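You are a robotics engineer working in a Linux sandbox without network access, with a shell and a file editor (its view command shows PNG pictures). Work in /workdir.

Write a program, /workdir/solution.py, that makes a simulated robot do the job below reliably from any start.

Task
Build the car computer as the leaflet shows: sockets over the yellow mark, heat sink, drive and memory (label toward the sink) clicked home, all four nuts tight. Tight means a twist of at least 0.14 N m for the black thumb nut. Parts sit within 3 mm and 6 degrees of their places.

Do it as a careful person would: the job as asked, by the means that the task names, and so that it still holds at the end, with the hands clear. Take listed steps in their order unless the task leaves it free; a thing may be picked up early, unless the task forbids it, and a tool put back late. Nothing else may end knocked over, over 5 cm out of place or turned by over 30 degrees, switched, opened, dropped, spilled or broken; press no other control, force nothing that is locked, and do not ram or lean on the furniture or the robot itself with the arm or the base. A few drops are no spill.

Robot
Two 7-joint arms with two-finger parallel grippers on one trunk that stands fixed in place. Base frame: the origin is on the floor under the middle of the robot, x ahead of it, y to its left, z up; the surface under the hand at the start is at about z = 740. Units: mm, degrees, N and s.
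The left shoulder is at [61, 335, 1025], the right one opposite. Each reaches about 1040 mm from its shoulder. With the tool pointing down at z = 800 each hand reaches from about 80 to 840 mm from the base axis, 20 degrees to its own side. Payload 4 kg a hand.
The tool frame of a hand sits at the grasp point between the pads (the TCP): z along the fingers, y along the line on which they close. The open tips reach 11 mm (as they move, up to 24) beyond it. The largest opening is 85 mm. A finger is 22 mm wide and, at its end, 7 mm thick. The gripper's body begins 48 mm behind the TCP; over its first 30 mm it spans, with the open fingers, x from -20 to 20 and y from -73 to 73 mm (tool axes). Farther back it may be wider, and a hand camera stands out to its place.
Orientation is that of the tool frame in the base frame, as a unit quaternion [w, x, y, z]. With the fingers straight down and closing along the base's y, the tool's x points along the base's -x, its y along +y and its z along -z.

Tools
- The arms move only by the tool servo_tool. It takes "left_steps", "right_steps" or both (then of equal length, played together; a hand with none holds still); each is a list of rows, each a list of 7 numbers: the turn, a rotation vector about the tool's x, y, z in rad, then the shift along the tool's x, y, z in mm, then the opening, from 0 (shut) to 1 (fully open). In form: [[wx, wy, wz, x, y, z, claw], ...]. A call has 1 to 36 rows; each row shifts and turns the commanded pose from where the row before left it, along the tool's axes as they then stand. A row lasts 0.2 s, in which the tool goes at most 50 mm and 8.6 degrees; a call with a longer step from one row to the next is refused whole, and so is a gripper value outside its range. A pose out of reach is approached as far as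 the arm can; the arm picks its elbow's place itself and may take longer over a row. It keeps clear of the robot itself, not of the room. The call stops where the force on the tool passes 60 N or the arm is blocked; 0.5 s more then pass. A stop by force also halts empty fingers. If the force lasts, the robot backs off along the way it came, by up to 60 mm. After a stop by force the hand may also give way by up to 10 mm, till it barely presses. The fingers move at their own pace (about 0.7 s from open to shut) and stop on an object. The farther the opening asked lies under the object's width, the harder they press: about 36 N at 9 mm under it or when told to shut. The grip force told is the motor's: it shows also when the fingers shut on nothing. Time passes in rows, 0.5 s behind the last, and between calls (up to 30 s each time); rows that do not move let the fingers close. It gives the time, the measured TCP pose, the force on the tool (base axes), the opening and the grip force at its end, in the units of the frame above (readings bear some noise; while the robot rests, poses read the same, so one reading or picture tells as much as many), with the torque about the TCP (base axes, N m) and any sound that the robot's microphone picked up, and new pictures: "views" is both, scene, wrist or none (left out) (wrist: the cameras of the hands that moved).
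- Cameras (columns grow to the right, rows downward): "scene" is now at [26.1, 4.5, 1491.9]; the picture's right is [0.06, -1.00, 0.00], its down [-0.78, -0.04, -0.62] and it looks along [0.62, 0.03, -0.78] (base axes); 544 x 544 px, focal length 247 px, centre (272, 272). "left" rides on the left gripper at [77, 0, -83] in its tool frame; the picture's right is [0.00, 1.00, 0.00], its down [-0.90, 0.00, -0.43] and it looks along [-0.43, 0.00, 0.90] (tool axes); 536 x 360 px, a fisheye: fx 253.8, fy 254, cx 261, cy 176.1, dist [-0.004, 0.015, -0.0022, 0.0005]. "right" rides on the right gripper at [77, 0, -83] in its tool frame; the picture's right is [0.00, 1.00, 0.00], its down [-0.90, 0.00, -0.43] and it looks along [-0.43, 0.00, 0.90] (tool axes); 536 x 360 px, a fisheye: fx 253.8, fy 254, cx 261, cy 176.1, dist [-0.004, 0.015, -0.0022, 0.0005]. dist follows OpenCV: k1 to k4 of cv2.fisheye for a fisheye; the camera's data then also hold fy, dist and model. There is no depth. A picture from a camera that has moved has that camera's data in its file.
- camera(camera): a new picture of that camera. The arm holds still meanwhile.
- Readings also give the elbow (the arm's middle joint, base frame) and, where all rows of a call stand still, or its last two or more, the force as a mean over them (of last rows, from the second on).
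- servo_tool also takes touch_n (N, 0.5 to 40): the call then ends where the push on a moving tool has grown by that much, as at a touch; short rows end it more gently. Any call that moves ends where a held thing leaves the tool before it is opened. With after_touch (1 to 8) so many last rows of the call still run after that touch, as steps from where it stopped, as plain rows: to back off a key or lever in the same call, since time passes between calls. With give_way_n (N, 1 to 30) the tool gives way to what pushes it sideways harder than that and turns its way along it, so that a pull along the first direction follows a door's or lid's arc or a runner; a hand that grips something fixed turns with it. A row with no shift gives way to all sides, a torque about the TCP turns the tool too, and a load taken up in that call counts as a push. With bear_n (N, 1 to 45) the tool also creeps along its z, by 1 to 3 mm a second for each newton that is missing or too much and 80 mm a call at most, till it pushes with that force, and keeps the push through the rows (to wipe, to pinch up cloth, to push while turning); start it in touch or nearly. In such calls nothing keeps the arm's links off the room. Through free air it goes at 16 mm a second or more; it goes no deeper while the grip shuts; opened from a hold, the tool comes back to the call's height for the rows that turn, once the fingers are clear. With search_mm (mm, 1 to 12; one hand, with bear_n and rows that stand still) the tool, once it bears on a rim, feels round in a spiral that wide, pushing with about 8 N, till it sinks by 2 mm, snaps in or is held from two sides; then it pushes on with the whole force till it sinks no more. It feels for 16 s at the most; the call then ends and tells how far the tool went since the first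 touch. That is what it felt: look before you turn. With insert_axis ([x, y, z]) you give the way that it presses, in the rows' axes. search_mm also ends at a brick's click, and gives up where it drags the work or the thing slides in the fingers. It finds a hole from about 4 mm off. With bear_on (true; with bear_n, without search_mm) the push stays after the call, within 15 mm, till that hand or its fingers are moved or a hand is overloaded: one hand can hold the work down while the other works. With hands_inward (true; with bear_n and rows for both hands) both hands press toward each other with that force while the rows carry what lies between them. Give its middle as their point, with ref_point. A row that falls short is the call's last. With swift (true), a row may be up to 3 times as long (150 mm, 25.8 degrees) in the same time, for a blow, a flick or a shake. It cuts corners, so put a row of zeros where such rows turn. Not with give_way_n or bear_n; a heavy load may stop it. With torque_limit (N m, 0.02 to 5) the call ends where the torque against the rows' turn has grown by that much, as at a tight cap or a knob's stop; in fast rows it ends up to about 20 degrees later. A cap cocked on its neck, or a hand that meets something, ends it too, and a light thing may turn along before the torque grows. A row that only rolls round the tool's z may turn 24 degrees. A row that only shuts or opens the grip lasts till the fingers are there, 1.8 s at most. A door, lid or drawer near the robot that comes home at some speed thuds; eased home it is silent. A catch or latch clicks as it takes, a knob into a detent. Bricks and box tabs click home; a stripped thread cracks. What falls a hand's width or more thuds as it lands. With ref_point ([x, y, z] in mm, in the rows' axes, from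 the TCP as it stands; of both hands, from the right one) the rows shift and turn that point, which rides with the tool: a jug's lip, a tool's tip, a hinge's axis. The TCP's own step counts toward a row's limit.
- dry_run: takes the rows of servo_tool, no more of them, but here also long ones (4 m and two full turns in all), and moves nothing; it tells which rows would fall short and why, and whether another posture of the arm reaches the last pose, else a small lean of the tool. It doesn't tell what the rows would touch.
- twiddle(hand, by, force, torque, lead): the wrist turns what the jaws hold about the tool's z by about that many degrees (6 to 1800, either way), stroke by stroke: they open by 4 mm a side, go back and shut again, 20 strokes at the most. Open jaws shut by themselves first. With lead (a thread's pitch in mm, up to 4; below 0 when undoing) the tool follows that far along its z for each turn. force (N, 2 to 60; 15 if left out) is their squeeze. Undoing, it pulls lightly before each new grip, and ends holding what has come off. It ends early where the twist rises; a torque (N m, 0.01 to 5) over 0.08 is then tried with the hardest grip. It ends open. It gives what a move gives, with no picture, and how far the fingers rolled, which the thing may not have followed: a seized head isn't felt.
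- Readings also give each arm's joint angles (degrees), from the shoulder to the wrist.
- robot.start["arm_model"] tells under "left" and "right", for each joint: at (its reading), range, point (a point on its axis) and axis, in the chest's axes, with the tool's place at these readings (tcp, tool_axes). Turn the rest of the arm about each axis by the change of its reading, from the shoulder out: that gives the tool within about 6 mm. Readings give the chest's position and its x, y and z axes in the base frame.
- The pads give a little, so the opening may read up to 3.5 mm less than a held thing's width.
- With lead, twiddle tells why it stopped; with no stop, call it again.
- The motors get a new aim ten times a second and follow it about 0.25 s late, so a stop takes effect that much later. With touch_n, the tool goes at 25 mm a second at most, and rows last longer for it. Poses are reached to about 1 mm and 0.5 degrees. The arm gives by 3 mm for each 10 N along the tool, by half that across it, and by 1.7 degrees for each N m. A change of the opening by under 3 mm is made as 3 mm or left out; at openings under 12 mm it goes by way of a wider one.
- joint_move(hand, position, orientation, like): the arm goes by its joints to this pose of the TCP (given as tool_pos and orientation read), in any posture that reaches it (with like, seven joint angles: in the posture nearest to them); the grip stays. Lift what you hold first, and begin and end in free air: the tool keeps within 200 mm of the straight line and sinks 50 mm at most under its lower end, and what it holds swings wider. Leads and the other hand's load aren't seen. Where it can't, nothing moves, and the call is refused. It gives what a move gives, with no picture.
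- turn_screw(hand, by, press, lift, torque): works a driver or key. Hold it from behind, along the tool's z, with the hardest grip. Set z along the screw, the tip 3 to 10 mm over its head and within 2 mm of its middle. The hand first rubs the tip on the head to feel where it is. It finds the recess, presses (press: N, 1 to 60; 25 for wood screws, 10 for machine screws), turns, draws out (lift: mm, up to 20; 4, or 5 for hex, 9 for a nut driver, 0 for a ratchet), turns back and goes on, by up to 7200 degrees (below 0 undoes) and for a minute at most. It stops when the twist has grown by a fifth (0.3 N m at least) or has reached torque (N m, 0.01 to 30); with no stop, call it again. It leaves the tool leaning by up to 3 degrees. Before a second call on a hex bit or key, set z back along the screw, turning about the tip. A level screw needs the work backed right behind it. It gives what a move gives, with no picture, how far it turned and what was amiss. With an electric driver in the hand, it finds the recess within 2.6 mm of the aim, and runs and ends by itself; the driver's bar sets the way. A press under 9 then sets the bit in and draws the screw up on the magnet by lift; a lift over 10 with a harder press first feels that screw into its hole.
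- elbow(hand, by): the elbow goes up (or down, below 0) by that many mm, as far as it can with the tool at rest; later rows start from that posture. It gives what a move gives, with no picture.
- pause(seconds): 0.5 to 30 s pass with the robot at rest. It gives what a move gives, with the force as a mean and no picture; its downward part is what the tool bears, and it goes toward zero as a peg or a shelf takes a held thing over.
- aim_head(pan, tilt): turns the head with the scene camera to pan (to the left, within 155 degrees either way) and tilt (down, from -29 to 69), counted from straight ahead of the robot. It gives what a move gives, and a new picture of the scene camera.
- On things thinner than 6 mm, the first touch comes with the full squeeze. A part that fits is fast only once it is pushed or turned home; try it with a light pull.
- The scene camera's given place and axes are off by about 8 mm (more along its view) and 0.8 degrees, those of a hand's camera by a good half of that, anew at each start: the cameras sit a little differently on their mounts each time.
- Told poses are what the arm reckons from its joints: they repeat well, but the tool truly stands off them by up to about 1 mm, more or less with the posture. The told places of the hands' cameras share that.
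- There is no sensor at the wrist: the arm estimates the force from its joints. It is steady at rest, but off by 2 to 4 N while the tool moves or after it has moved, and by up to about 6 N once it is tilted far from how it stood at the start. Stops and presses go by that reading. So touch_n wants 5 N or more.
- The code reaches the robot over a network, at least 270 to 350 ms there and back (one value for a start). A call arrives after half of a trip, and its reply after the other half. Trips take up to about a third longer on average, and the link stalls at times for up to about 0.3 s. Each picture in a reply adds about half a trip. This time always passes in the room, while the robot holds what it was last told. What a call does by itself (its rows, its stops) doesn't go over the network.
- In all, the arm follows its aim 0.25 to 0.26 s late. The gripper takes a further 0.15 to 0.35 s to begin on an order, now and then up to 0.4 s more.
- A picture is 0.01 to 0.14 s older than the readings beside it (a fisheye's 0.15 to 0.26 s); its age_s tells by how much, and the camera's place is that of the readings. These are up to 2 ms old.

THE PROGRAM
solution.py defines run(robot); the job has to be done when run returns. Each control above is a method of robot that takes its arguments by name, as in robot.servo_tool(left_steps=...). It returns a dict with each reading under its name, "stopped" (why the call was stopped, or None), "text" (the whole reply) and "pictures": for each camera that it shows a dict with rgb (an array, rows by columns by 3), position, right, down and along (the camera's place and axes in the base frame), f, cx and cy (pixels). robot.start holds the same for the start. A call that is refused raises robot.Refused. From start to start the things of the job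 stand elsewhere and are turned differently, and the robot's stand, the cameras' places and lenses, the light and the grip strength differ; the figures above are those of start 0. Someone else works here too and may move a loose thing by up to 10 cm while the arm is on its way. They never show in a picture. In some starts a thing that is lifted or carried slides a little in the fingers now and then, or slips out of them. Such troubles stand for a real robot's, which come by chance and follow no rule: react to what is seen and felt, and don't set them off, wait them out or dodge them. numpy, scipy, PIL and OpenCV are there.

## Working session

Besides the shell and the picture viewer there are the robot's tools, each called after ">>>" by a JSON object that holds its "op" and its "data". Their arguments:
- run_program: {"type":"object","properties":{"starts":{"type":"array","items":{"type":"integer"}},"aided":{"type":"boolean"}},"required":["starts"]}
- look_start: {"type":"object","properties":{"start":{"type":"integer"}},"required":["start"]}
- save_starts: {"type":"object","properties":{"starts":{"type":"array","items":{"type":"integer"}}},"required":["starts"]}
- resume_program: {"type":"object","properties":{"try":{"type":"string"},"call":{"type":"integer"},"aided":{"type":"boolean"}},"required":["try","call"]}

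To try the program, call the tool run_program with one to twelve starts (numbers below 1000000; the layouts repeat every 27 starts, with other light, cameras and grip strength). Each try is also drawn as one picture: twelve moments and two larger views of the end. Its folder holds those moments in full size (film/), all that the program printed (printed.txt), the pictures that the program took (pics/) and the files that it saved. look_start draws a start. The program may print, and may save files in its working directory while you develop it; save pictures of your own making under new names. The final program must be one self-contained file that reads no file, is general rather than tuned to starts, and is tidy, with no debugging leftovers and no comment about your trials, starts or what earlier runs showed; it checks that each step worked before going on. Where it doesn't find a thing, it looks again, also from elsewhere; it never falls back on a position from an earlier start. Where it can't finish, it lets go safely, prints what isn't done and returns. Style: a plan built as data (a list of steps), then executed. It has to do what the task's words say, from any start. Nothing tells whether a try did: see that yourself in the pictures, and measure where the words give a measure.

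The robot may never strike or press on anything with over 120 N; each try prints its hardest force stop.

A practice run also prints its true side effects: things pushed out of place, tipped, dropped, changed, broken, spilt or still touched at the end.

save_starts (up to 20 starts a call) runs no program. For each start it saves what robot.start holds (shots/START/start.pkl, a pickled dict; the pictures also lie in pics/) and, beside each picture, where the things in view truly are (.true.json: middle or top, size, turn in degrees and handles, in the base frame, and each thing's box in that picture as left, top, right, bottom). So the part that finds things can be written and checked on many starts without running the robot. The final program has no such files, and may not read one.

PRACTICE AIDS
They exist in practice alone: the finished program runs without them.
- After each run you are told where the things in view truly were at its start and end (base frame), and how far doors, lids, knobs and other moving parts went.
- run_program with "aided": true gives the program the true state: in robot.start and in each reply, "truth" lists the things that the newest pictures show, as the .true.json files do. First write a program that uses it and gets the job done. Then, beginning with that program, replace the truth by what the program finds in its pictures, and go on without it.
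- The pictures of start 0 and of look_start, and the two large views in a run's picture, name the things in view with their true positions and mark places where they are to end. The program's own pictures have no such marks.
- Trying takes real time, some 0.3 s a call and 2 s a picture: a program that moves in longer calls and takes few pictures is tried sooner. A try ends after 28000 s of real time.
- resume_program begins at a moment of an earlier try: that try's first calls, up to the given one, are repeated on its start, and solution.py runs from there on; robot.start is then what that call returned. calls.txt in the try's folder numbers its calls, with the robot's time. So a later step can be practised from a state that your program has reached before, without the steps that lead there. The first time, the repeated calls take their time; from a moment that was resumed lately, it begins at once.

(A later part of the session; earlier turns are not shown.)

```bash
cd /workdir; cat src/00_head* src/01_geom* src/02_shapes*
```

```text
"""Builds the car computer: finds the parts with the hand cameras, fits them in the leaflet's order."""
import contextlib
import functools
import itertools
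import math
import re
from collections import namedtuple

import cv2
import numpy as np
from scipy.spatial.transform import Rotation


# ---------------------------------------------------------------- geometry

UP = np.array([0.0, 0.0, 1.0])


def unit(v):
    v = np.asarray(v, float)
    return v / np.maximum(np.linalg.norm(v, axis=-1, keepdims=True), 1e-9)


def wrap(angle):
    return (angle + 180.0) % 360.0 - 180.0


def frame(at=(0, 0, 0), turn=None):
    """A 4 x 4 pose from a place and a rotation matrix."""
    pose = np.eye(4)
    pose[:3, 3] = at
    if turn is not None:
        pose[:3, :3] = turn
    return pose


def spin(axis, degrees):
    return cv2.Rodrigues(unit(axis) * math.radians(degrees))[0]


def rotation(vector):
    """The rotation matrix of a rotation vector in degrees."""
    return cv2.Rodrigues(np.radians(np.asarray(vector, float)))[0]


def rotation_vector(turn):
    return Rotation.from_matrix(turn).as_rotvec(degrees=True)


def swing(a, b):
    """The shortest rotation that takes direction a to direction b."""
    a, b = unit(a), unit(b)
    axis = np.cross(a, b)
    if np.linalg.norm(axis) < 1e-9:
        return np.eye(3) if a @ b > 0 else spin(np.cross(a, [0.6, 0.8, 0.0]), 180)
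    return spin(axis, angle_between(a, b))


def angle_between(a, b):
    return math.degrees(math.acos(np.clip(unit(a) @ unit(b), -1, 1)))


def inverse(pose):
    return np.linalg.inv(pose)


def apply(pose, points):
    return np.asarray(points, float) @ pose[:3, :3].T + pose[:3, 3]


def shifted(pose, by):
    return frame(pose[:3, 3] + by, pose[:3, :3])


def raised(pose, height):
    return shifted(pose, height * UP)


def nudged(pose, step):
    """The pose shifted by step[:3] and turned about its origin by step[3:], in its own axes."""
    return pose @ frame(step[:3], rotation(step[3:6]))


def heading(v):
    return math.degrees(math.atan2(v[1], v[0]))


def tilt_of(pose):
    return angle_between(pose[:3, 2], UP)


def flat(x, y, z, yaw):
    return frame((x, y, z), spin(UP, yaw))


def gap(a, b):
    """Distance and angle between two poses."""
    return (np.linalg.norm(a[:3, 3] - b[:3, 3]),
            np.linalg.norm(rotation_vector(a[:3, :3].T @ b[:3, :3])))


# ---------------------------------------------------------------- shapes

# How the log of (red, green, blue) changes on stepping onto a thing of each colour.
TINTS = {
    "dark": (-0.33, -0.33, -0.33), "light": (0.33, 0.33, 0.33), "green": (-0.8, 1.0, -0.2),
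    "brass": (0.5, 0.5, -1.0), "red": (1.0, -0.6, -0.4), "blue": (-1.0, 0.0, 0.8),
    "dark blue": (-0.9, -0.1, 0.4),
    "not green": (0.8, -1.0, 0.2), "any": (0.0, 0.0, 0.0),
}


def steps_along(length, pitch=2.0):
    count = max(3, min(24, int(length / pitch)))
    return (np.arange(count) + 0.5) / count


class Box:
    """A block between two corners. With no height it is a rectangular mark on a top face."""

    def __init__(self, low, high, tint=None):
        self.low, self.high, self.tint = np.array(low, float), np.array(high, float), tint

    def outline(self, eye):
        """Points, tangents and inward directions of the outline as seen from eye."""
        bounds, middle, found = (self.low, self.high), (self.low + self.high) / 2, []
        faces = (eye < self.low, eye > self.high)
        if self.low[2] == self.high[2] and not faces[1][2]:
            return found
        for k in range(3):
            i, j, length = (k + 1) % 3, (k + 2) % 3, self.high[k] - self.low[k]
            for a, b in ((0, 0), (0, 1), (1, 0), (1, 1)):
                front_i = faces[a][i] and (self.low[2] < self.high[2] or i == 2)
                front_j = faces[b][j] and (self.low[2] < self.high[2] or j == 2)
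                if length < 2.5 or front_i == front_j:
                    continue
                share = steps_along(length)
                points = np.tile(middle, (len(share), 1))
                points[:, i], points[:, j] = bounds[a][i], bounds[b][j]
                points[:, k] = self.low[k] + 0.6 + share * (length - 1.2)
                inward = middle - points
                inward[:, k] = 0
                found.append((points, np.tile(np.eye(3)[k], (len(share), 1)), unit(inward)))
        return found

    def blocks(self, eye, points, margin):
        """Whether the block, grown by margin, lies between eye and each point."""
        ray = points - eye
        ray[np.abs(ray) < 1e-9] = 1e-9
        a, b = (self.low - margin - eye) / ray, (self.high + margin - eye) / ray
        enter, leave = np.minimum(a, b).max(1), np.maximum(a, b).min(1)
        return (enter < leave) & (enter < 1) & (leave > 0) & (self.high[2] > self.low[2])

    def corners(self):
        return np.array([(x, y, z) for x in (self.low[0], self.high[0])
                         for y in (self.low[1], self.high[1]) for z in (self.low[2], self.high[2])])

    def skeleton(self):
        """Points along all edges."""
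        corners = self.corners()
        return np.concatenate([np.linspace(corners[a], corners[a | bit], 2 + int(math.dist(*corners[[a, a | bit]]) / 4))
                               for a in range(8) for bit in (1, 2, 4) if not a & bit])

    def distance(self, points):
        beyond = np.maximum(self.low - points, points - self.high)
        return np.linalg.norm(np.maximum(beyond, 0), axis=1) + np.minimum(beyond.max(1), 0)


class Rod:
    """An upright cylinder. With no height it is a round mark or a hole's rim on a top face."""

    def __init__(self, x, y, radius, z0, z1, tint=None):
        self.middle, self.radius, self.z0, self.z1, self.tint = np.array([x, y], float), radius, z0, z1, tint

    def ring(self, z, count):
        angle = np.arange(count) * 2 * math.pi / count
        outward = np.c_[np.cos(angle), np.sin(angle), np.zeros(count)]
        return np.r_[self.middle, z] + self.radius * outward, outward

    def outline(self, eye):
        found, centre = [], np.r_[self.middle, (self.z0 + self.z1) / 2]
        for z, cap_seen in ((self.z1, eye[2] > self.z1), (self.z0, eye[2] < self.z0)):
            points, outward = self.ring(z, 32 if self.radius > 5 else 20)
            if self.z0 == self.z1:
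                return [(points, np.cross(UP, outward), -outward)] if cap_seen else []
            keep = (((eye - points) * outward).sum(1) > 0) != cap_seen
            found.append((points[keep], np.cross(UP, outward[keep]), unit(centre - points[keep])))
        away = eye[:2] - self.middle
        if np.hypot(*away) > 1.5 * self.radius and self.z1 - self.z0 > 3:
            half = math.acos(self.radius / np.hypot(*away))
            z = self.z0 + steps_along(self.z1 - self.z0) * (self.z1 - self.z0)
            for angle in (math.atan2(away[1], away[0]) + half, math.atan2(away[1], away[0]) - half):
                outward = np.tile([math.cos(angle), math.sin(angle), 0.0], (len(z), 1))
                points = np.c_[np.tile(self.middle, (len(z), 1)), z] + self.radius * outward
                found.append((points, np.tile(UP, (len(z), 1)), -outward))
        return found

    def blocks(self, eye, points, margin):
        ray, start = points - eye, eye[:2] - self.middle
        ray[np.abs(ray) < 1e-9] = 1e-9
        a, b = (ray[:, :2] ** 2).sum(1), ray[:, :2] @ start
        square = b * b - a * (start @ start - (self.radius + margin) ** 2)
        root = np.sqrt(np.maximum(square, 0))
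        low, high = (self.z0 - margin - eye[2]) / ray[:, 2], (self.z1 + margin - eye[2]) / ray[:, 2]
        enter = np.maximum((-b - root) / a, np.minimum(low, high))
        leave = np.minimum((-b + root) / a, np.maximum(low, high))
        return (square > 0) & (enter < leave) & (enter < 1) & (leave > 0) & (self.z1 > self.z0)

    def corners(self):
        return np.r_[self.ring(self.z0, 16)[0], self.ring(self.z1, 16)[0]]

    def skeleton(self):
        count = 2 + int((self.z1 - self.z0) / max(self.radius, 5))
        return np.concatenate([self.ring(z, 16 if self.radius > 3 else 4)[0]
                               for z in np.linspace(self.z0, self.z1, count)])

    def distance(self, points):
        beyond = np.c_[np.hypot(*(points[:, :2] - self.middle).T) - self.radius,
                       np.maximum(self.z0 - points[:, 2], points[:, 2] - self.z1)]
        return np.linalg.norm(np.maximum(beyond, 0), axis=1) + np.minimum(beyond.max(1), 0)


def hidden(solids, pose, eye, points, margin):
    """Which points the solids at this pose hide from the eye (all in the base frame)."""
    back = inverse(pose)
    eye, points = apply(back, eye), apply(back, points)
    blocked = np.zeros(len(points), bool)
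    for solid in solids:
        blocked |= solid.blocks(eye, points, margin)
    return blocked


def corners_of(solids):
    return np.concatenate([solid.corners() for solid in solids])


def tip_reach(opening):
    """How far the finger tips reach beyond the TCP at this opening."""
    return math.sqrt(57.15 ** 2 - (opening / 2 - 5.4) ** 2) - 32.7


def finger_solids(opening):
    """The gripper's body, links and pads in its tool frame."""
    half, tip = opening / 2, tip_reach(opening)
    solids = [Box((-20, -48, -80), (20, 48, -48))]
    for side in (1, -1):
        for width, inner, outer, z0, z1 in ((11, half, half + 7.5, tip - 38, tip),
                                            (8, half + 5, half + 14, tip - 38, tip - 12),
                                            (14, half + 1, half + 32, tip - 58, tip - 36),
                                            (20, min(half, 14), max(half + 31, 62), -80, tip - 52)):
            y0, y1 = sorted((side * inner, side * outer))
            solids.append(Box((-width, y0, z0), (width, y1, z1)))
    return solids


class Body:
    """Solids together with points along their edges, for distances between bodies."""

    def __init__(self, solids):
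        self.solids, self.points = solids, np.concatenate([solid.skeleton() for solid in solids])
        self.bounds = Box(self.points.min(0), self.points.max(0))

    def distance(self, points):
        return np.min([solid.distance(points) for solid in self.solids], axis=0)

    def nearest(self, points, most):
        """The least distance of the points, or `most` if that is less."""
        points = points[self.bounds.distance(points) < most]
        return min(most, self.distance(points).min()) if len(points) else most

    def apart(self, other, offset, most):
        """The distance to another body whose pose in this one's frame is offset."""
        most = self.nearest(apply(offset, other.points), most)
        return other.nearest(apply(inverse(offset), self.points), most)


@functools.lru_cache(maxsize=None)
def hand_body(opening):
    """The fingers with the wrist and the camera."""
    return Body([*finger_solids(opening), Rod(0, 0, 46, -320, -78), Box((40, -48, -112), (101, 48, -76))])
```

```bash
cd /workdir; cat src/03_vision* src/04_parts*
```

```text
# ---------------------------------------------------------------- pictures and edge fitting

# The hand camera's nominal pose in the tool frame.
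CAMERA_IN_TOOL = frame((77.0, 0.0, -82.5), spin((0, 1, 0), -25.5) @ spin(UP, 90))


class Camera:
    """What is learnt about a hand camera: its mount's correction and how it renders grey."""

    def __init__(self):
        self.mount, self.correction = np.zeros(6), np.eye(4)
        self.grey = np.log([155.0, 148.0, 130.0])

    def remount(self, mount):
        self.mount, self.correction = np.array(mount), nudged(np.eye(4), mount)

    def balance(self, shots):
        """Takes the bright, nearly colourless pixels (the work board's) for grey."""
        logs = np.log(np.concatenate([shot.image[:200:3, 100:-100:3].reshape(-1, 3) for shot in shots]) + 4)
        logs = logs[logs[:, 1] > np.median(logs[:, 1]) - 0.2]
        for tolerance in (0.16, 0.08):
            offset = logs - self.grey
            neutral = np.abs(offset - offset[:, 1:2]).max(1) < tolerance
            if neutral.sum() > 500:
                self.grey = np.median(logs[neutral], axis=0)


class Shot:
    """A hand camera's picture."""

    def __init__(self, picture, camera, opening):
        u, _, vt = np.linalg.svd(np.array([picture["right"], picture["down"], picture["along"]]).T)
        self.told = frame(picture["position"], u @ vt)
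        self.tool = self.told @ inverse(CAMERA_IN_TOOL)
        self.camera = camera
        self.focus = np.array([picture["f"], picture["fy"]])
        self.centre = np.array([picture["cx"], picture["cy"]])
        self.lens = np.r_[picture["dist"][::-1], 1.0]
        self.image = cv2.GaussianBlur(np.asarray(picture["rgb"], np.float32), (0, 0), 0.6)
        self.covers = [(finger_solids(opening), self.tool)]

    @property
    def pose(self):
        return self.told @ self.camera.correction

    def pixels(self, local):
        """Where points given in the camera's frame show."""
        radius = np.maximum(np.hypot(local[..., 0], local[..., 1]), 1e-9)
        angle = np.arctan2(radius, local[..., 2])
        scale = angle * np.polyval(self.lens, angle * angle) / radius
        return local[..., :2] * scale[..., None] * self.focus + self.centre

    def project(self, points):
        return self.pixels(apply(inverse(self.pose), points))

    def rays(self, pixels):
        xy = (np.asarray(pixels, float) - self.centre) / self.focus
        radius = np.maximum(np.linalg.norm(xy, axis=-1, keepdims=True), 1e-9)
        angle = radius
        for _ in range(4):
            angle = radius / np.polyval(self.lens, angle * angle)
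        return np.concatenate([xy / radius * np.sin(angle), np.cos(angle)], -1) @ self.pose[:3, :3].T

    def on_level(self, pixels, z):
        """Where the rays of these pixels meet the level z."""
        rays, eye = self.rays(pixels), self.pose[:3, 3]
        return eye + rays * (z - eye[2]) / np.minimum(rays[..., 2:], -1e-3)

    def sees(self, points, covers=(), margin=2.0):
        """Which points lie in the picture and are not behind the gripper or another cover."""
        pixels = self.project(points)
        size = np.array(self.image.shape[1::-1])
        seen = ((pixels > 5) & (pixels < size - 6)).all(1) & (np.hypot(*(pixels - self.centre).T) < 255)
        for solids, pose in [*self.covers, *covers]:
            seen &= ~hidden(solids, pose, self.pose[:3, 3], points, margin)
        return seen


def sample(image, pixels):
    pixels = pixels.astype(np.float32)
    return cv2.remap(image, pixels[..., 0], pixels[..., 1], cv2.INTER_CUBIC, borderMode=cv2.BORDER_REPLICATE)


class Edges:
    """The picture's edges that lie nearest to a thing's outline at a guessed pose."""

    def __init__(self, shot, solids, pose, reach, covers=()):
        eye = shot.pose[:3, 3]
        pieces = [(*piece, np.tile(TINTS[solid.tint], (len(piece[0]), 1)))
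                  for solid in solids if solid.tint for piece in solid.outline(apply(inverse(pose), eye))]
        points, tangents, inward, tints = (np.concatenate(column) for column in zip(*pieces))
        world = apply(pose, points)
        keep = shot.sees(world, covers) & ~hidden(solids, pose, eye, world, -0.15)
        points, tangents, inward, tints = points[keep], tangents[keep], inward[keep], tints[keep]
        self.shot, self.expected = shot, len(points)
        self.points, self.pixels, self.normals = np.zeros((0, 3)), np.zeros((0, 2)), np.zeros((0, 2))
        if not len(points):
            return
        pixels = shot.project(world[keep])
        along = unit(shot.project(apply(pose, points + 0.1 * tangents)) - pixels)
        normals = along[:, ::-1] * (1, -1)
        normals *= np.sign(((shot.project(apply(pose, points + 0.1 * inward)) - pixels) * normals).sum(1))[:, None]
        offsets = np.arange(-reach - 2, reach + 2.01, 0.5)
        line = pixels[:, None] + offsets[:, None] * normals[:, None]
        colours = sum(sample(shot.image, line + k * along[:, None]) for k in (-0.8, 0, 0.8)) / 3
        slope = np.linalg.norm(colours[:, 4:-2] - colours[:, 2:-4], axis=2)
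        logs = np.log(np.maximum(colours, 0) + 8)
        change = logs[:, 6:] - logs[:, :-6]
        score = np.where(tints.any(1)[:, None], (change * tints[:, None]).sum(2), np.abs(change).mean(2))
        offsets = offsets[3:-3]
        peak = np.zeros(slope.shape, bool)
        peak[:, 1:-1] = (slope[:, 1:-1] >= slope[:, :-2]) & (slope[:, 1:-1] > slope[:, 2:])
        score = np.where(peak & (score > 0.07) & (slope > 2.5),
                         np.sqrt(np.abs(score) * slope) * np.exp(-0.5 * (offsets / (reach + 0.5)) ** 2), 0)
        rows = np.flatnonzero(score.max(1) > 0)
        best = score[rows].argmax(1)
        before, at, after = slope[rows, best - 1], slope[rows, best], slope[rows, best + 1]
        shift = offsets[best] + 0.25 * (before - after) / np.minimum(before - 2 * at + after, -1e-6)
        self.points, self.normals = points[rows], normals[rows]
        self.pixels = pixels[rows] + shift[:, None] * normals[rows]

    def misses(self, pose):
        """How many pixels the outline at this pose lies off each edge."""
        return ((self.shot.project(apply(pose, self.points)) - self.pixels) * self.normals).sum(1)


def solve(misses, start, prior, softness, rounds=3):
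    """Robust Gauss-Newton: small misses(x) in pixels, against the pull of prior(x) in sigmas."""
    x, probes = np.array(start, float), np.eye(len(start)) * 1e-3
    for _ in range(rounds):
        miss, pull = misses(x), prior(x)
        weight = 1 / (1 + (miss / softness) ** 2) / max(softness, 0.7) ** 2
        slopes = np.array([misses(x + probe) - miss for probe in probes]) / 1e-3
        pulls = np.array([prior(x + probe) - pull for probe in probes]) / 1e-3
        x -= np.linalg.solve((slopes * weight) @ slopes.T + pulls @ pulls.T + 1e-6 * np.eye(len(x)),
                             (slopes * weight) @ miss + pulls @ pull)
    return x


def fit(solids, guess, shots, slack, reaches=(6, 4, 2.5, 1.5, 1.5), covers=(), pivot=None, step=np.zeros(6)):
    """The pose that lays the solids' outlines on the pictures' edges, and the share that matches.

    slack: how far (mm and degrees) it may plausibly be off the guess, along and about the pivot frame's axes.
    """
    pivot = frame(apply(guess, corners_of(solids).mean(0))) if pivot is None else pivot
    local = inverse(pivot) @ guess
    for reach in reaches:
        edges = [Edges(shot, solids, nudged(pivot, step) @ local, reach, covers) for shot in shots]
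        step = solve(lambda x: np.concatenate([e.misses(nudged(pivot, x) @ local) for e in edges]),
                     step, lambda x: x / slack, reach / 3)
    pose = nudged(pivot, step) @ local
    close = sum((np.abs(e.misses(pose)) < 0.9).sum() for e in edges)
    return pose, close / max(sum(e.expected for e in edges), 25)


def fit_widely(solids, guess, shots, slack, covers=(), pivot=None, good=0.9):
    """As fit, but while the match is not good it starts afresh from other poses within the slack."""
    best = fit(solids, guess, shots, slack, (4, 2.5, 1.5, 1.5), covers, pivot)
    for step in np.random.default_rng(2).normal(0, 0.8, (16, 6)) * slack:
        if best[1] >= good:
            break
        other = fit(solids, guess, shots, slack, (4, 2.5, 1.5, 1.5), covers, pivot, step)
        if other[1] > best[1] + 0.03:
            best = other
    return best


def calibrate(things, shots):
    """Refines a camera's mount together with the (solids, pose) pairs that its shots show."""
    camera, poses = shots[0].camera, [pose for _, pose in things]
    slack = np.r_[4, 4, 4, 0.5, 0.5, 0.5, np.full(6 * len(poses), 50.0)]
    for reach in (12, 9, 6, 4, 3, 2, 1.5, 1.5):
        edges = [[Edges(shot, solids, pose, reach) for shot in shots] for (solids, _), pose in zip(things, poses)]

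        def misses(x):
            camera.remount(x[:6])
            return np.concatenate([e.misses(nudged(pose, step))
                                   for pose, step, seen in zip(poses, x[6:].reshape(-1, 6), edges) for e in seen])

        x = solve(misses, np.r_[camera.mount, np.zeros(6 * len(poses))], lambda x: x / slack, reach / 3)
        share = (np.abs(misses(x)) < 0.9).sum() / max(sum(e.expected for seen in edges for e in seen), 25)
        poses = [nudged(pose, step) for pose, step in zip(poses, x[6:].reshape(-1, 6))]
    return poses, share


# ---------------------------------------------------------------- the kit

TABLE = 740.0
FINGERS_DOWN = np.diag([-1.0, 1.0, -1.0])


def inside(solids, count, shell=0.0):
    """Evenly scattered points in the solids or, with shell, in a layer that far round them."""
    corners = corners_of(solids)
    points = np.random.default_rng(1).uniform(corners.min(0) - 2 * shell, corners.max(0) + 2 * shell, (20000, 3))
    depth = np.min([solid.distance(points) for solid in solids], axis=0)
    return points[(depth > shell) & (depth < 2 * shell) if shell else depth <= 0][:count]


def turns(tilts, yaws=(0,), ways=range(0, 360, 30)):
    """Rotations by each yaw, then over by each tilt in each direction."""
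    return [spin(spin(UP, way)[:, 0], tilt) @ spin(UP, yaw)
            for tilt in tilts for way in (ways if tilt % 180 else (0,)) for yaw in yaws]


class Grasp:
    """A tool pose in a part's frame whose pads, closing across `width`, pinch the point `at`.

    The tips reach `bite` beyond that point or, where `floor` is given, down to that height.
    """

    def __init__(self, at, width, yaw, pitch, floor=None, bite=None, aside=0.0, cost=0.0):
        turn = spin(UP, yaw) @ FINGERS_DOWN @ spin((0, 1, 0), pitch)
        if floor is not None:
            bite = (at[2] - floor - 11 * abs(turn[2, 0])) / -turn[2, 2]
        self.pose = frame(at + turn @ (aside, 0, bite - tip_reach(width)), turn)
        self.pinch = frame(at, turn)
        self.width, self.cost = width, cost


def top_grasps(at, width, yaws, pitches, floors, asides=(0,)):
    """Grasps from above; the upright, central one down to the first floor is liked best."""
    return [Grasp(at, width, yaw, pitch, floor, None, aside, abs(pitch) + 2 * abs(floor - floors[0]) + abs(aside))
            for yaw in yaws for pitch in sorted({*pitches, *np.negative(pitches)}) for floor in floors for aside in asides]


def tipping_grasps(at, width, pitches, bites):
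    """Slanting grasps across a part's x, for turning it over."""
    return [Grasp(at, width, 90, sign * pitch, bite=bite, aside=aside, cost=4 * (bites[0] - bite) + abs(aside))
            for pitch in pitches for sign in (1, -1) for bite in bites for aside in (0, 3, -3)]


class Kind(Body):
    """A sort of thing: its shape, where it shows which colour, how it may rest and be grasped.

    patches: (solid, colour, weight) with the main colour first. rests: (rotations, heights over the table).
    twins: the moves that leave it the same. tipping: further grasps, only for putting it down again.
    """

    def __init__(self, name, solids, patches, rests, grasps=(), tipping=(), twins=(np.eye(4),), count=1):
        super().__init__(solids)
        self.name, self.grasps, self.tipping, self.twins, self.count = name, grasps, tipping, np.array(twins), count
        self.least_width = 0.4 * grasps[0].width if grasps else 0
        main = patches[0][0].corners()
        self.middle = main.mean(0)
        self.size = np.linalg.norm(main - self.middle, axis=1).max()
        self.marks = patches[1:]
        self.patches = [(inside([solid], 48), colour, weight) for solid, colour, weight in patches]
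        self.shell = inside([patches[0][0]], 2000, 3 + self.size / 60)
        self.rests = [self.resting(turn, (0, 0, TABLE + height))
                      for rotations, heights in rests for turn in rotations for height in heights]

    def resting(self, turn, spot):
        """The pose with this rotation whose middle is over the spot and whose lowest point is at its height."""
        return frame(spot - np.r_[(turn @ self.middle)[:2], (self.points @ turn[2]).min()], turn)


def spins(step):
    return [flat(0, 0, 0, yaw) for yaw in range(0, 360, step)]


# Plates and board: origin amid the holes on the top face, sockets and yellow mark toward -x.
STUDS = [(44.0, 54.0), (44.0, -54.0), (-44.0, 54.0), (-44.0, -54.0)]
STUD_TOP = 68.0
ALL_ROUND, HALF_ROUND, QUARTER_ROUND = range(0, 360, 10), range(0, 180, 10), range(0, 90, 15)

CARD_HOLDER, DRIVE_HOLDER = Box((-50, 205, 0), (-30, 285, 6)), Box((-110, 225, 0), (-90, 265, 7.3))
WORK = Kind("work board",
            [Box((-140, -300, -12), (140, 300, -0.1)), Box((-140, -300, 0), (140, 300, 0), "any"),
             CARD_HOLDER, DRIVE_HOLDER, Box((11, 136, 0), (119, 264, 10)), Box((7, -270, 0), (123, -130, 10)),
             *[Rod(-35, -125 - 45 * k, 2, 0, 12, "brass") for k in range(4)]],
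            [(Box((-140, -300, -2), (140, 300, 2)), "grey", 1)],
            [(turns([0], range(-30, 31, 2)), [0])])
BASE = Kind("base plate",
            [Box((-68, -80, -6), (68, 80, 0), "dark"), Box((-67, -14.5, 0), (-55.6, 36, 0), "brass"),
             *[Rod(x, y, 4.8, 0, 10) for x, y in STUDS], *[Rod(x, y, 4.8, 10, 10, "brass") for x, y in STUDS],
             *[Rod(x, y, 2.1, 10, STUD_TOP, "any") for x, y in STUDS]],
            [(Box((-68, -80, -2), (68, 80, 2)), "slate", 1), (Box((-66, -13, -1), (-57, 35, 1)), "brass", 0.5)],
            [(turns([0], ALL_ROUND), [0, 12]), (turns([7], ALL_ROUND, range(0, 360, 90)), [0])],
            [grasp for x, y in STUDS
             for grasp in top_grasps((x, y, 34), 4, [heading((x, y)) + 90, heading((x, y)) - 90], [0, 15], [16, 24])])
BOARD = Kind("main board",
             [Box((-54, -64, -1.6), (54, 64, 0)), Box((-54.1, -64.1, 0), (54.1, 64.1, 0), "green"),
              *[Rod(x, y, 2.9, 0, 0, "not green") for x, y in STUDS],
              Box((-23, -7, 0), (23, 39, 6), "dark"), Box((36, -37, 0), (44, 37, 7.5), "light"),
              Box((-4.9, -43.9, 0), (4.9, -22.1, 9), "red"), Box((-54.7, -6, 0), (-36.3, 28, 16.3), "any")],
             [(Box((-54, -64, -2), (54, 64, 2)), "green", 1.2), (Box((-4, -43, 2), (4, -23, 8)), "red", 0.4)],
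             [(turns([0], ALL_ROUND), [0, 12, 22, 28])],
             top_grasps((0, 16, 4), 46, [0, 180], [0, 6, 12, 18], [1.3]))
PLATE = Kind("top plate",
             [Box((-57.6, -70, -3), (57.6, 70, 0), "any"), *[Rod(x, y, 2.4, 0, 0, "dark") for x, y in STUDS],
              Box((-23.9, -23.9, 0), (23.9, 23.9, 13), "dark")],
             [(Box((-24, -24, 0), (24, 24, 13)), "dark", 1.2)],
             [(turns([0], HALF_ROUND), [0, 12, 22])],
             top_grasps((0, 0, 8), 49, [0, 90, 180, 270], [0, 8, 16, 24], [2]), twins=spins(180))

# Small parts: origin amid the lower end. Card and drive are thin along x, the card's label toward -x.
SINK = Kind("heat sink",
            [Box((-19.9, -19.9, 0), (19.9, 19.9, 26), "dark blue")],
            [(Box((-20, -20, 0), (20, 20, 26)), "blue", 1)],
            [(turns([0], QUARTER_ROUND), [0, 12]), (turns([17, 33], QUARTER_ROUND, range(0, 360, 90)), [0])],
            top_grasps((0, 0, 18), 40, [90, 270], [0, 12], [8, 13]),
            tipping_grasps((0, 0, 17), 40, [15, 30, 45], [7, 3]), spins(90))
CARD = Kind("memory card",
            [Box((-0.5, -33.8, 0), (0.5, 33.8, 30), "dark blue"), Box((-1.6, -31, 8), (1.6, 31, 26)),
             Box((-1.9, -23.1, 11.2), (-1.62, 23.1, 24.2), "light")],
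            [(Box((-1.5, -34, 6), (1.5, 34, 30)), "dark", 1.5)],
            [(turns([0], ALL_ROUND), [13])],
            top_grasps((0, 0, 23), 3, [90, 270], [0, 12], [18]))
DRIVE = Kind("flash drive",
             [Box((-3.8, -12.2, 7), (3.8, 12.2, 35), "red"), Box((-2.2, -6, 0), (2.2, 6, 7)),
              *[Box((x, -10, 14.2), (x + 0.28, 10, 30.2), "light") for x in (-4.1, 3.82)]],
             [(Box((-4, -12, 7), (4, 12, 35)), "red", 1.3)],
             [(turns([0], range(-90, 90, 10)), [13])],
             top_grasps((0, 0, 27), 8, [90, 270], [0, 12], [19]))
SPACER = Kind("spacer",
              [Rod(0, 0, 5.9, 0, 45, "brass"), Rod(0, 0, 2.6, 45, 45, "dark")],
              [(Rod(0, 0, 5, 0, 45), "brass", 1)],
              [(turns([0]) + turns([90], ways=range(0, 180, 12)), [0, 12]), (turns([72]), [0])],
              top_grasps((0, 0, 36), 12, [90], [0, 15], [27, 33], [0, 4, -4]),
              tipping_grasps((0, 0, 35), 12, [30, 45, 60, 75, 90], [4, 2, 1, 0, -1]),
              [twin @ flip for twin in spins(15) for flip in (np.eye(4), frame((0, 0, 45), spin((1, 0, 0), 180)))], 4)
NUT = Kind("thumb nut",
           [Rod(0, 0, 10.8, 4.5, 15, "dark"), Rod(0, 0, 5.9, 0, 4.5, "brass"), Rod(0, 0, 2.6, 15, 15, "dark")],
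           [(Rod(0, 0, 10.5, 4.5, 15), "dark", 1), (Rod(0, 0, 5.5, 0, 4), "brass", 0.2)],
           [(turns([0, 90, 180]), [0, 12]), (turns([40, 140], ways=range(0, 360, 45)), [0])],
           top_grasps((0, 0, 10), 22, [90], [0], [4, 7], [0, 4, -4]),
           [*tipping_grasps((0, 0, 10), 22, range(15, 91, 15), [6, 4, 3, 2, 1]),
            *tipping_grasps((0, 0, 6.5), 22, range(105, 180, 15), [6, 4, 3, 2, 1])], spins(10), 4)
```

```bash
cd /workdir; cat src/05_search* src/06_arm*
```

```text
# ---------------------------------------------------------------- finding things

def ramp(values, none, full):
    return np.clip((values - none) / (full - none), 0, 1)


def colour_maps(shot):
    """How surely each pixel has each colour."""
    logs = np.log(shot.image + 4) - shot.camera.grey.astype(np.float32)
    level, red, blue = logs[..., 1], logs[..., 0] - logs[..., 1], logs[..., 2] - logs[..., 1]
    plain = ramp(blue, -0.33, -0.2) * ramp(red, -0.3, -0.18) * ramp(red, 0.4, 0.28)
    neutral = ramp(np.maximum(np.abs(red), np.abs(blue)), 0.2, 0.1)
    return {
        "brass": ramp(blue, -0.5, -0.8) * ramp(red, -0.1, 0.05),
        "green": ramp(red, -0.08, -0.25) * ramp(blue, 0.1, -0.05),
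        "blue": np.maximum(ramp(blue - red, 0.1, 0.45) * ramp(blue, -0.05, 0.15), 0.6 * ramp(level, -1.5, -2) * plain),
        "red": ramp(red, 0.5, 0.8) * ramp(blue, -0.7, -0.45),
        "dark": ramp(level, -0.4, -0.95) * plain,
        "slate": ramp(level, -0.25, -0.5) * neutral,
        "grey": ramp(level, -0.7, -0.4) * neutral,
        "wood": ramp(np.abs(red - 0.27), 0.2, 0.12) * ramp(np.abs(blue + 0.37), 0.27, 0.17),
    }


def open_view(shot):
    """Which pixels show the room rather than the gripper or the lens's rim."""
    height, width = shot.image.shape[:2]
    pixels = np.stack(np.meshgrid(np.arange(2, width, 4), np.arange(2, height, 4)), -1).reshape(-1, 2)
    seen = shot.sees(shot.pose[:3, 3] + 200 * shot.rays(pixels), margin=3).reshape(height // 4, -1)
    return cv2.resize(seen.astype(np.float32), (width, height), interpolation=cv2.INTER_NEAREST)


class Votes:
    """For a grid of points over the table, the share of the shots that see each colour there."""

    STEP, RISE, LEVELS = 2.5, 4.0, 15

    def __init__(self, shots, low, high, lift=0.0):
        self.shots, self.low, self.lift = shots, np.array([*low, TABLE + lift + 0.5]), lift
        self.steps = np.array([self.STEP, self.STEP, self.RISE])
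        self.shape = (*np.ceil((np.array(high) - low) / self.STEP).astype(int), self.LEVELS)
        self.views, self.colours = np.zeros(self.shape, np.float32), {}
        for shot in shots:
            first, last = (np.clip(self.cell(shot.pose[:3, 3] + r)[:2], 0, self.shape[:2]) for r in (-330, 330))
            if (last <= first).any():
                continue
            window = np.s_[first[0]:last[0], first[1]:last[1]]
            ground = self.place(np.stack(np.mgrid[(*window, slice(1))], -1))[:, :, 0]
            pixels = np.stack([shot.project(ground + level * self.RISE * UP).astype(np.float32)
                               for level in range(self.LEVELS)], 2).reshape(len(ground), -1, 2)
            usable = open_view(shot)

            def gather(values):
                return cv2.remap(values * usable, pixels, None, cv2.INTER_LINEAR).reshape(*ground.shape[:2], -1)

            self.views[window] += gather(1)
            for colour, values in colour_maps(shot).items():
                self.colours.setdefault(colour, np.zeros(self.shape, np.float32))[window] += gather(values)
        for values in self.colours.values():
            values /= np.maximum(self.views, 1.5)

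    def cell(self, points):
        return np.round((points - self.low) / self.steps).astype(int)

    def place(self, cells):
        return self.low + cells * self.steps

    def at(self, colour, points):
        cells = np.clip(self.cell(points), 0, np.array(self.shape) - 1)
        return (self.colours[colour] if colour else self.views)[cells[..., 0], cells[..., 1], cells[..., 2]]

    def explain(self, thing):
        """Takes out the votes that a known thing accounts for."""
        corners = thing.points
        first, last = np.clip(self.cell(np.array([corners.min(0) - 12, corners.max(0) + 15])), 0, self.shape)
        window = tuple(slice(a, b) for a, b in zip(first, last))
        points = apply(inverse(thing.pose), self.place(np.stack(np.mgrid[window], -1)))
        shape, points = points.shape[:3], points.reshape(-1, 3)
        outside = (thing.kind.distance(points) > 2.5).reshape(shape)
        for values in self.colours.values():
            values[window] *= outside
        for solid, colour, _ in thing.kind.marks:
            self.colours[colour][window] *= (solid.distance(points) > 10).reshape(shape)

    def template(self, kind, rest):
        """The (points, colour, weight) whose votes add up to the score of a pose."""
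        patches = [(apply(rest, points), colour, weight) for points, colour, weight in kind.patches]
        body, shell = patches[0][0][:, 2], apply(rest, kind.shell)
        shell = shell[(shell[:, 2] > body.min()) & (shell[:, 2] < body.max())][:64]
        return [*patches, (shell, patches[0][1], -1)]

    def score(self, kind, pose):
        return sum(weight * self.at(colour, points).mean() for points, colour, weight in self.template(kind, pose))

    def search(self, kind, least, allowed=None):
        """Yields, best first, the places where the kind's colours show, each as poses sorted by their score."""
        stride = 1 + int(kind.size / 70)
        density = cv2.blur(self.colours[kind.patches[0][1]].max(2), (int(kind.size / 3),) * 2)
        cells = stride * np.argwhere(density[::stride, ::stride] > 0.25)
        if allowed:
            cells = cells[allowed(self.low[:2] + self.STEP * cells)]
        if not len(cells):
            return
        pad = int(kind.size / self.STEP) + 10
        padded = {colour: np.pad(self.colours[colour], ((pad, pad), (pad, pad), (0, 0)))
                  for _, colour, _ in kind.patches}
        strides = np.array([(self.shape[1] + 2 * pad) * self.LEVELS, self.LEVELS, 1])
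        origins = (cells + pad) @ strides[:2]
        scores = np.zeros((len(kind.rests), len(cells)), np.float32)
        for score, rest in zip(scores, kind.rests):
            for points, colour, weight in self.template(kind, rest):
                offsets = np.round((points - (0, 0, self.low[2] - self.lift)) / self.steps).astype(int)
                offsets[:, 2] = np.clip(offsets[:, 2], 0, self.LEVELS - 1)
                score += weight * padded[colour].take(origins + (offsets @ strides)[:, None]).mean(0)
        places = np.c_[self.low[:2] + self.STEP * cells, np.full(len(cells), self.lift)]
        while scores.max() > least:
            away = np.linalg.norm(places - places[scores.max(0).argmax()], axis=1)
            near = np.flatnonzero(away < 8 + kind.size / 10)
            best = near[scores[:, near].argmax(1)]
            order = np.argsort(-scores[np.arange(len(best)), best])
            yield [shifted(kind.rests[k], places[best[k]]) for k in order]
            scores[:, away < 0.8 * kind.size + 5] = 0


class Thing:
    def __init__(self, kind, pose, match=0.0):
        self.kind, self.pose, self.match, self.fitted = kind, pose, match, False

    @property
    def middle(self):
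        return apply(self.pose, self.kind.middle)

    @property
    def points(self):
        return apply(self.pose, self.kind.points)

    def distance(self, points):
        return self.kind.distance(apply(inverse(self.pose), points))


def covers_of(things):
    return [(thing.kind.solids, thing.pose) for thing in things]


def best_shots(shots, point, count):
    seeing = [shot for shot in shots if shot.sees(np.array([point]))[0]]
    return sorted(seeing, key=lambda shot: np.linalg.norm(shot.pose[:3, 3] - point))[:count]


def lies_flat(pose):
    return np.abs(pose[2, :3]).max() > 0.9995 or abs(pose[2, 2]) < 0.03


def resting_slack(pose):
    """How far a thing may be off a resting pose: little in height and tilt where it lies flat."""
    return (3, 3, 0.3, 0.3, 0.3, 8) if lies_flat(pose) else (3, 3, 3, 7, 7, 8)


def plausible(kind, pose, others):
    """Whether a thing at this pose neither floats nor lies inside another."""
    body, points = apply(pose, kind.patches[0][0]), apply(pose, kind.points)
    if any((other.distance(body) < -0.5).mean() > 0.2 for other in others):
        return False
    return points[:, 2].min() < TABLE + 4 or any(other.distance(points).min() < 4 for other in others)


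def recognise(kind, guesses, votes, others):
    """Of the guessed poses, the one whose outline and colours best match the pictures; or None."""
    middle = apply(guesses[0], kind.middle)
    shots = best_shots(votes.shots, middle, 3 if kind.size < 45 else 5)
    others = [other for other in others if other.distance(np.array([middle]))[0] < kind.size + 30]
    guesses = [guess for guess in guesses[:60] if kind is BASE or plausible(kind, guess, others)]
    if not shots or not guesses:
        return None

    def judged(pose, share):
        points = apply(pose, kind.points)
        sunk = max([TABLE - points[:, 2].min(), *(-other.distance(points).min() for other in others)])
        doubt = 0.05 * np.clip(sunk - 2, 0, 4) + 0.06 * (not lies_flat(pose))
        return Thing(kind, pose, share + 0.5 * votes.score(kind, pose) - doubt)

    covers, level = covers_of(others), [guess for guess in guesses[8:] if abs(guess[2, 2]) > 0.999][:4]
    trials = [(Thing(kind, guess), resting_slack(guess)) for guess in guesses[:10] + level]
    for reaches, keep in (((6, 4, 2) if kind.size < 100 else (14, 10, 6, 4, 2), 4), ((3, 2, 1.5), 1)):
        trials = [(judged(*fit(kind.solids, thing.pose, shots, slack, reaches, covers)), slack)
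                  for thing, slack in trials]
        trials = sorted(trials, key=lambda trial: -trial[0].match)[:keep]
    best, slack = trials[0]
    if kind.size < 45 and best.match > 0.5:
        other = judged(*fit_widely(kind.solids, best.pose, shots, slack, covers, good=0.85))
        best = other if other.match > best.match else best
    return best


# ---------------------------------------------------------------- arms

STIFFNESS = 1.5  # N/mm


class Trouble(Exception):
    """Something did not go as it should."""


def tool_pose(at, yaw, lean=(0, 0, 0)):
    """Fingers down, turned by yaw (0: camera toward the robot), then leant by a rotation vector."""
    return frame(at, rotation(lean) @ spin(UP, yaw) @ FINGERS_DOWN)


def backed(tool, distance):
    return shifted(tool, -distance * tool[:3, 2])


def view_pose(target, distance, yaw, pitch, roll):
    """A tool pose from which the camera sees the target just above the fingers."""
    tool = tool_pose((0, 0, 0), yaw) @ frame(turn=spin((1, 0, 0), roll) @ spin((0, 1, 0), pitch))
    return shifted(tool, target - apply(tool @ CAMERA_IN_TOOL, distance * unit((0, -0.14, 1))))


class Arm:
    def __init__(self, robot, name, readings):
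        self.robot, self.name, self.readings = robot, name, readings
        model = robot.start["arm_model"][name]
        joints = np.array(model["point"])
        self.shoulder = joints[1] + robot.start["chest position"]
        self.upper, self.fore = (np.linalg.norm(joints[i + 2] - joints[i]) for i in (1, 3))
        self.hand = np.linalg.norm(model["tcp"] - joints[5])
        self.side = 1 if name == "left" else -1
        self.camera, self.bias = Camera(), np.zeros(3)
        self.claw, self.clicked = 85.0, False
        self.load, self.held, self.gripped = None, np.eye(4), np.eye(4)
        self.aim = self.pose  # the pose last commanded, from which the next rows count

    def read(self, key):
        return np.array(self.readings[f"{self.name}_{key}"], float)

    @property
    def opening(self):
        return float(self.read("grip_width"))

    @property
    def pose(self):
        w, x, y, z = self.read("orientation")
        return frame(self.read("tool_pos") + self.bias, Rotation.from_quat([x, y, z, w]).as_matrix())

    def call(self, control, **arguments):
        try:
            reply = getattr(self.robot, control)(**arguments)
        except self.robot.Refused as refusal:
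            raise Trouble(f"the robot refused a move: {refusal}") from None
        self.readings.update(reply)
        if control != "camera" and ("now the measured one" in (reply["stopped"] or "") or control != "servo_tool"):
            self.aim = self.pose
        self.clicked |= any(line.startswith("heard") and ("snap" in line or "click" in line)
                            for line in reply["text"].splitlines())
        if self.load:
            self.load.pose = self.pose @ self.held
        return reply

    def wrist(self, tools):
        """Where the wrist is, seen from the shoulder, for one tool pose or an array of them."""
        return tools[..., :3, 3] - self.hand * tools[..., :3, 2] - self.shoulder

    def spare(self, tools):
        return self.upper + self.fore - np.linalg.norm(self.wrist(tools), axis=-1)

    def bearing(self, tools):
        wrist = self.wrist(tools)
        return np.degrees(np.arctan2(wrist[..., 1], wrist[..., 0]))

    def roll(self, tools):
        """The tool's yaw, counted from the middle of the wrist's range."""
        yaw = np.arctan2(-tools[..., 1, 0] - tools[..., 0, 1], tools[..., 1, 1] - tools[..., 0, 0])
        return wrap(np.degrees(yaw) - self.bearing(tools) - 180)

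    def strain(self, tools):
        """How awkward each tool pose is with the elbow up; infinite where it is out of reach."""
        wrist, spare = self.wrist(tools), np.minimum(self.spare(tools), self.spare(tools + frame(40 * UP) - np.eye(4)))
        span, bearing = np.linalg.norm(wrist, axis=-1), np.radians(self.bearing(tools))
        dip = np.arccos(wrist[..., 2] / span) + np.arccos(
            np.clip((span ** 2 + self.fore ** 2 - self.upper ** 2) / (2 * span * self.fore), -1, 1))
        forearm = np.stack([np.sin(dip) * np.cos(bearing), np.sin(dip) * np.sin(bearing), np.cos(dip)], -1)
        bend = np.degrees(np.arccos(np.clip((forearm * tools[..., :3, 2]).sum(-1), -1, 1)))
        lean = np.degrees(np.arccos(np.clip(-tools[..., 2, 2], -1, 1)))
        roll = np.abs(self.roll(tools))
        cost = 0.03 * roll + 0.3 * lean + 0.4 * sum(np.maximum(0, excess) for excess in (
            45 - spare, roll - 110, bend - 95, 20 - bend, 380 - span))
        on_side = self.side * (self.shoulder + wrist)[..., 1] > -170
        return np.where((spare > 6) & (span > 300) & (roll < 155) & (bend < 110) & (lean < 66) & on_side, cost, np.inf)

    def within_reach(self, tool):
        """The pose, drawn toward the shoulder as far as it has to be."""
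        for _ in range(150):
            if self.spare(tool) >= 5:
                return tool
            tool = shifted(tool, -2 * unit(self.wrist(tool) * (1, 1, 0)))
        raise Trouble(f"a place lies far out of the {self.name} arm's reach")

    def lowest(self, tool):
        """The height of the lowest point of the hand and its load."""
        points = hand_body(round(self.claw)).points
        if self.load:
            points = np.r_[points, apply(self.held, self.load.kind.points)]
        return apply(tool, points)[:, 2].min()

    def rows(self, goals, speed, turn):
        """Straight runs through the goals that turn the way round which keeps off the wrist's stop."""
        rows, last = [], self.aim
        for goal in goals:
            yaw0, yaw1 = (self.bearing(pose) + 180 + self.roll(pose) for pose in (last, goal))
            lean0, lean1 = (rotation_vector(swing(-UP, pose[:3, 2])) for pose in (last, goal))
            if gap(last, goal)[1] < 10:
                yaw1 = yaw0 + wrap(yaw1 - yaw0)
            start, way = last[:3, 3], goal[:3, 3] - last[:3, 3]
            angle = abs(yaw1 - yaw0) + np.linalg.norm(lean1 - lean0)
            count = max(1, math.ceil(max(np.linalg.norm(way) / speed, angle / turn)))
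            for share in np.arange(1, count + 1) / count:
                pose = tool_pose(start + share * way, yaw0 + share * (yaw1 - yaw0), lean0 + share * (lean1 - lean0))
                step = inverse(last) @ pose
                rows.append([*np.radians(rotation_vector(step[:3, :3])).tolist(), *step[:3, 3].tolist(),
                             self.claw / 85])
                last = pose
            if np.linalg.norm(way) > 20:
                rows += self.still()
        return rows

    def still(self, count=1):
        return [[0.0] * 6 + [self.claw / 85]] * count

    def play(self, rows, **options):
        """Plays the rows and tells why they were stopped, if they were."""
        for first in range(0, len(rows), 36):
            part = rows[first:first + 36]
            for row in part:
                self.aim = nudged(self.aim, np.r_[row[3:6], np.degrees(row[:3])])
            stopped = self.call("servo_tool", **{f"{self.name}_steps": part}, views="none", **options)["stopped"]
            if stopped:
                break
        if self.load and self.opening < self.load.kind.least_width:
            raise Trouble(f"the {self.load.kind.name} slipped out of the fingers")
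        return stopped

    def move(self, *goals, speed=40.0, turn=8.0):
        """Moves through free air; where the tool ends up corrects what is known of its aim."""
        stopped = self.play(self.rows(goals, speed, turn))
        distance, angle = gap(self.aim, self.pose)
        offset = inverse(self.aim) @ self.pose
        share = 1.0 if stopped or distance > 1.8 or angle > 1.2 else 0.3
        self.aim = nudged(self.aim, share * np.r_[offset[:3, 3], rotation_vector(offset[:3, :3])])
        if stopped:
            raise Trouble(f"the {self.name} arm was {stopped}")

    def settle(self, goal):
        """Moves to a nearby pose, and again if it is missed."""
        for _ in range(3):
            self.move(goal, speed=15)
            if gap(goal, self.pose)[0] < 0.9:
                return
        if gap(goal, self.pose)[0] > 3:
            raise Trouble(f"the {self.name} arm fell short")

    def feel(self, goal, speed, force=9):
        """Goes toward the goal till it is there or something holds it up; tells how far it is left short."""
        way = unit(goal[:3, 3] - self.aim[:3, 3])
        left = np.inf
        for _ in range(6):
            stopped = self.play(self.rows([goal], speed, 3), touch_n=force)
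            left, before = (goal[:3, 3] - self.pose[:3, 3]) @ way, left
            if stopped:
                self.aim = shifted(goal, -left * way)
            if not stopped or before - left < 1 or left < 1:
                break
        return left

    def press(self, force, **options):
        """Bears straight down with this force, which leaves the aim below the tool by what the arm gives."""
        self.play(self.still(5), bear_n=force, insert_axis=(-self.pose[2, :3]).tolist(), **options)
        over = self.pose if options else self.aim
        self.aim = raised(over, self.pose[2, 3] - over[2, 3] - max(self.read("ft_force")[2], 0) / STIFFNESS)

    def grip(self, opening):
        self.claw = float(min(opening, 85))
        self.play(self.still())
        return self.opening

    def look(self):
        shot = Shot(self.call("camera", camera=self.name)["pictures"][self.name], self.camera, self.opening)
        drift = shot.tool[:3, 3] - self.pose[:3, 3]
        self.bias, self.aim = self.bias + drift, shifted(self.aim, drift)
        if self.load:
            self.load.pose = shot.tool @ self.held
        return shot
```

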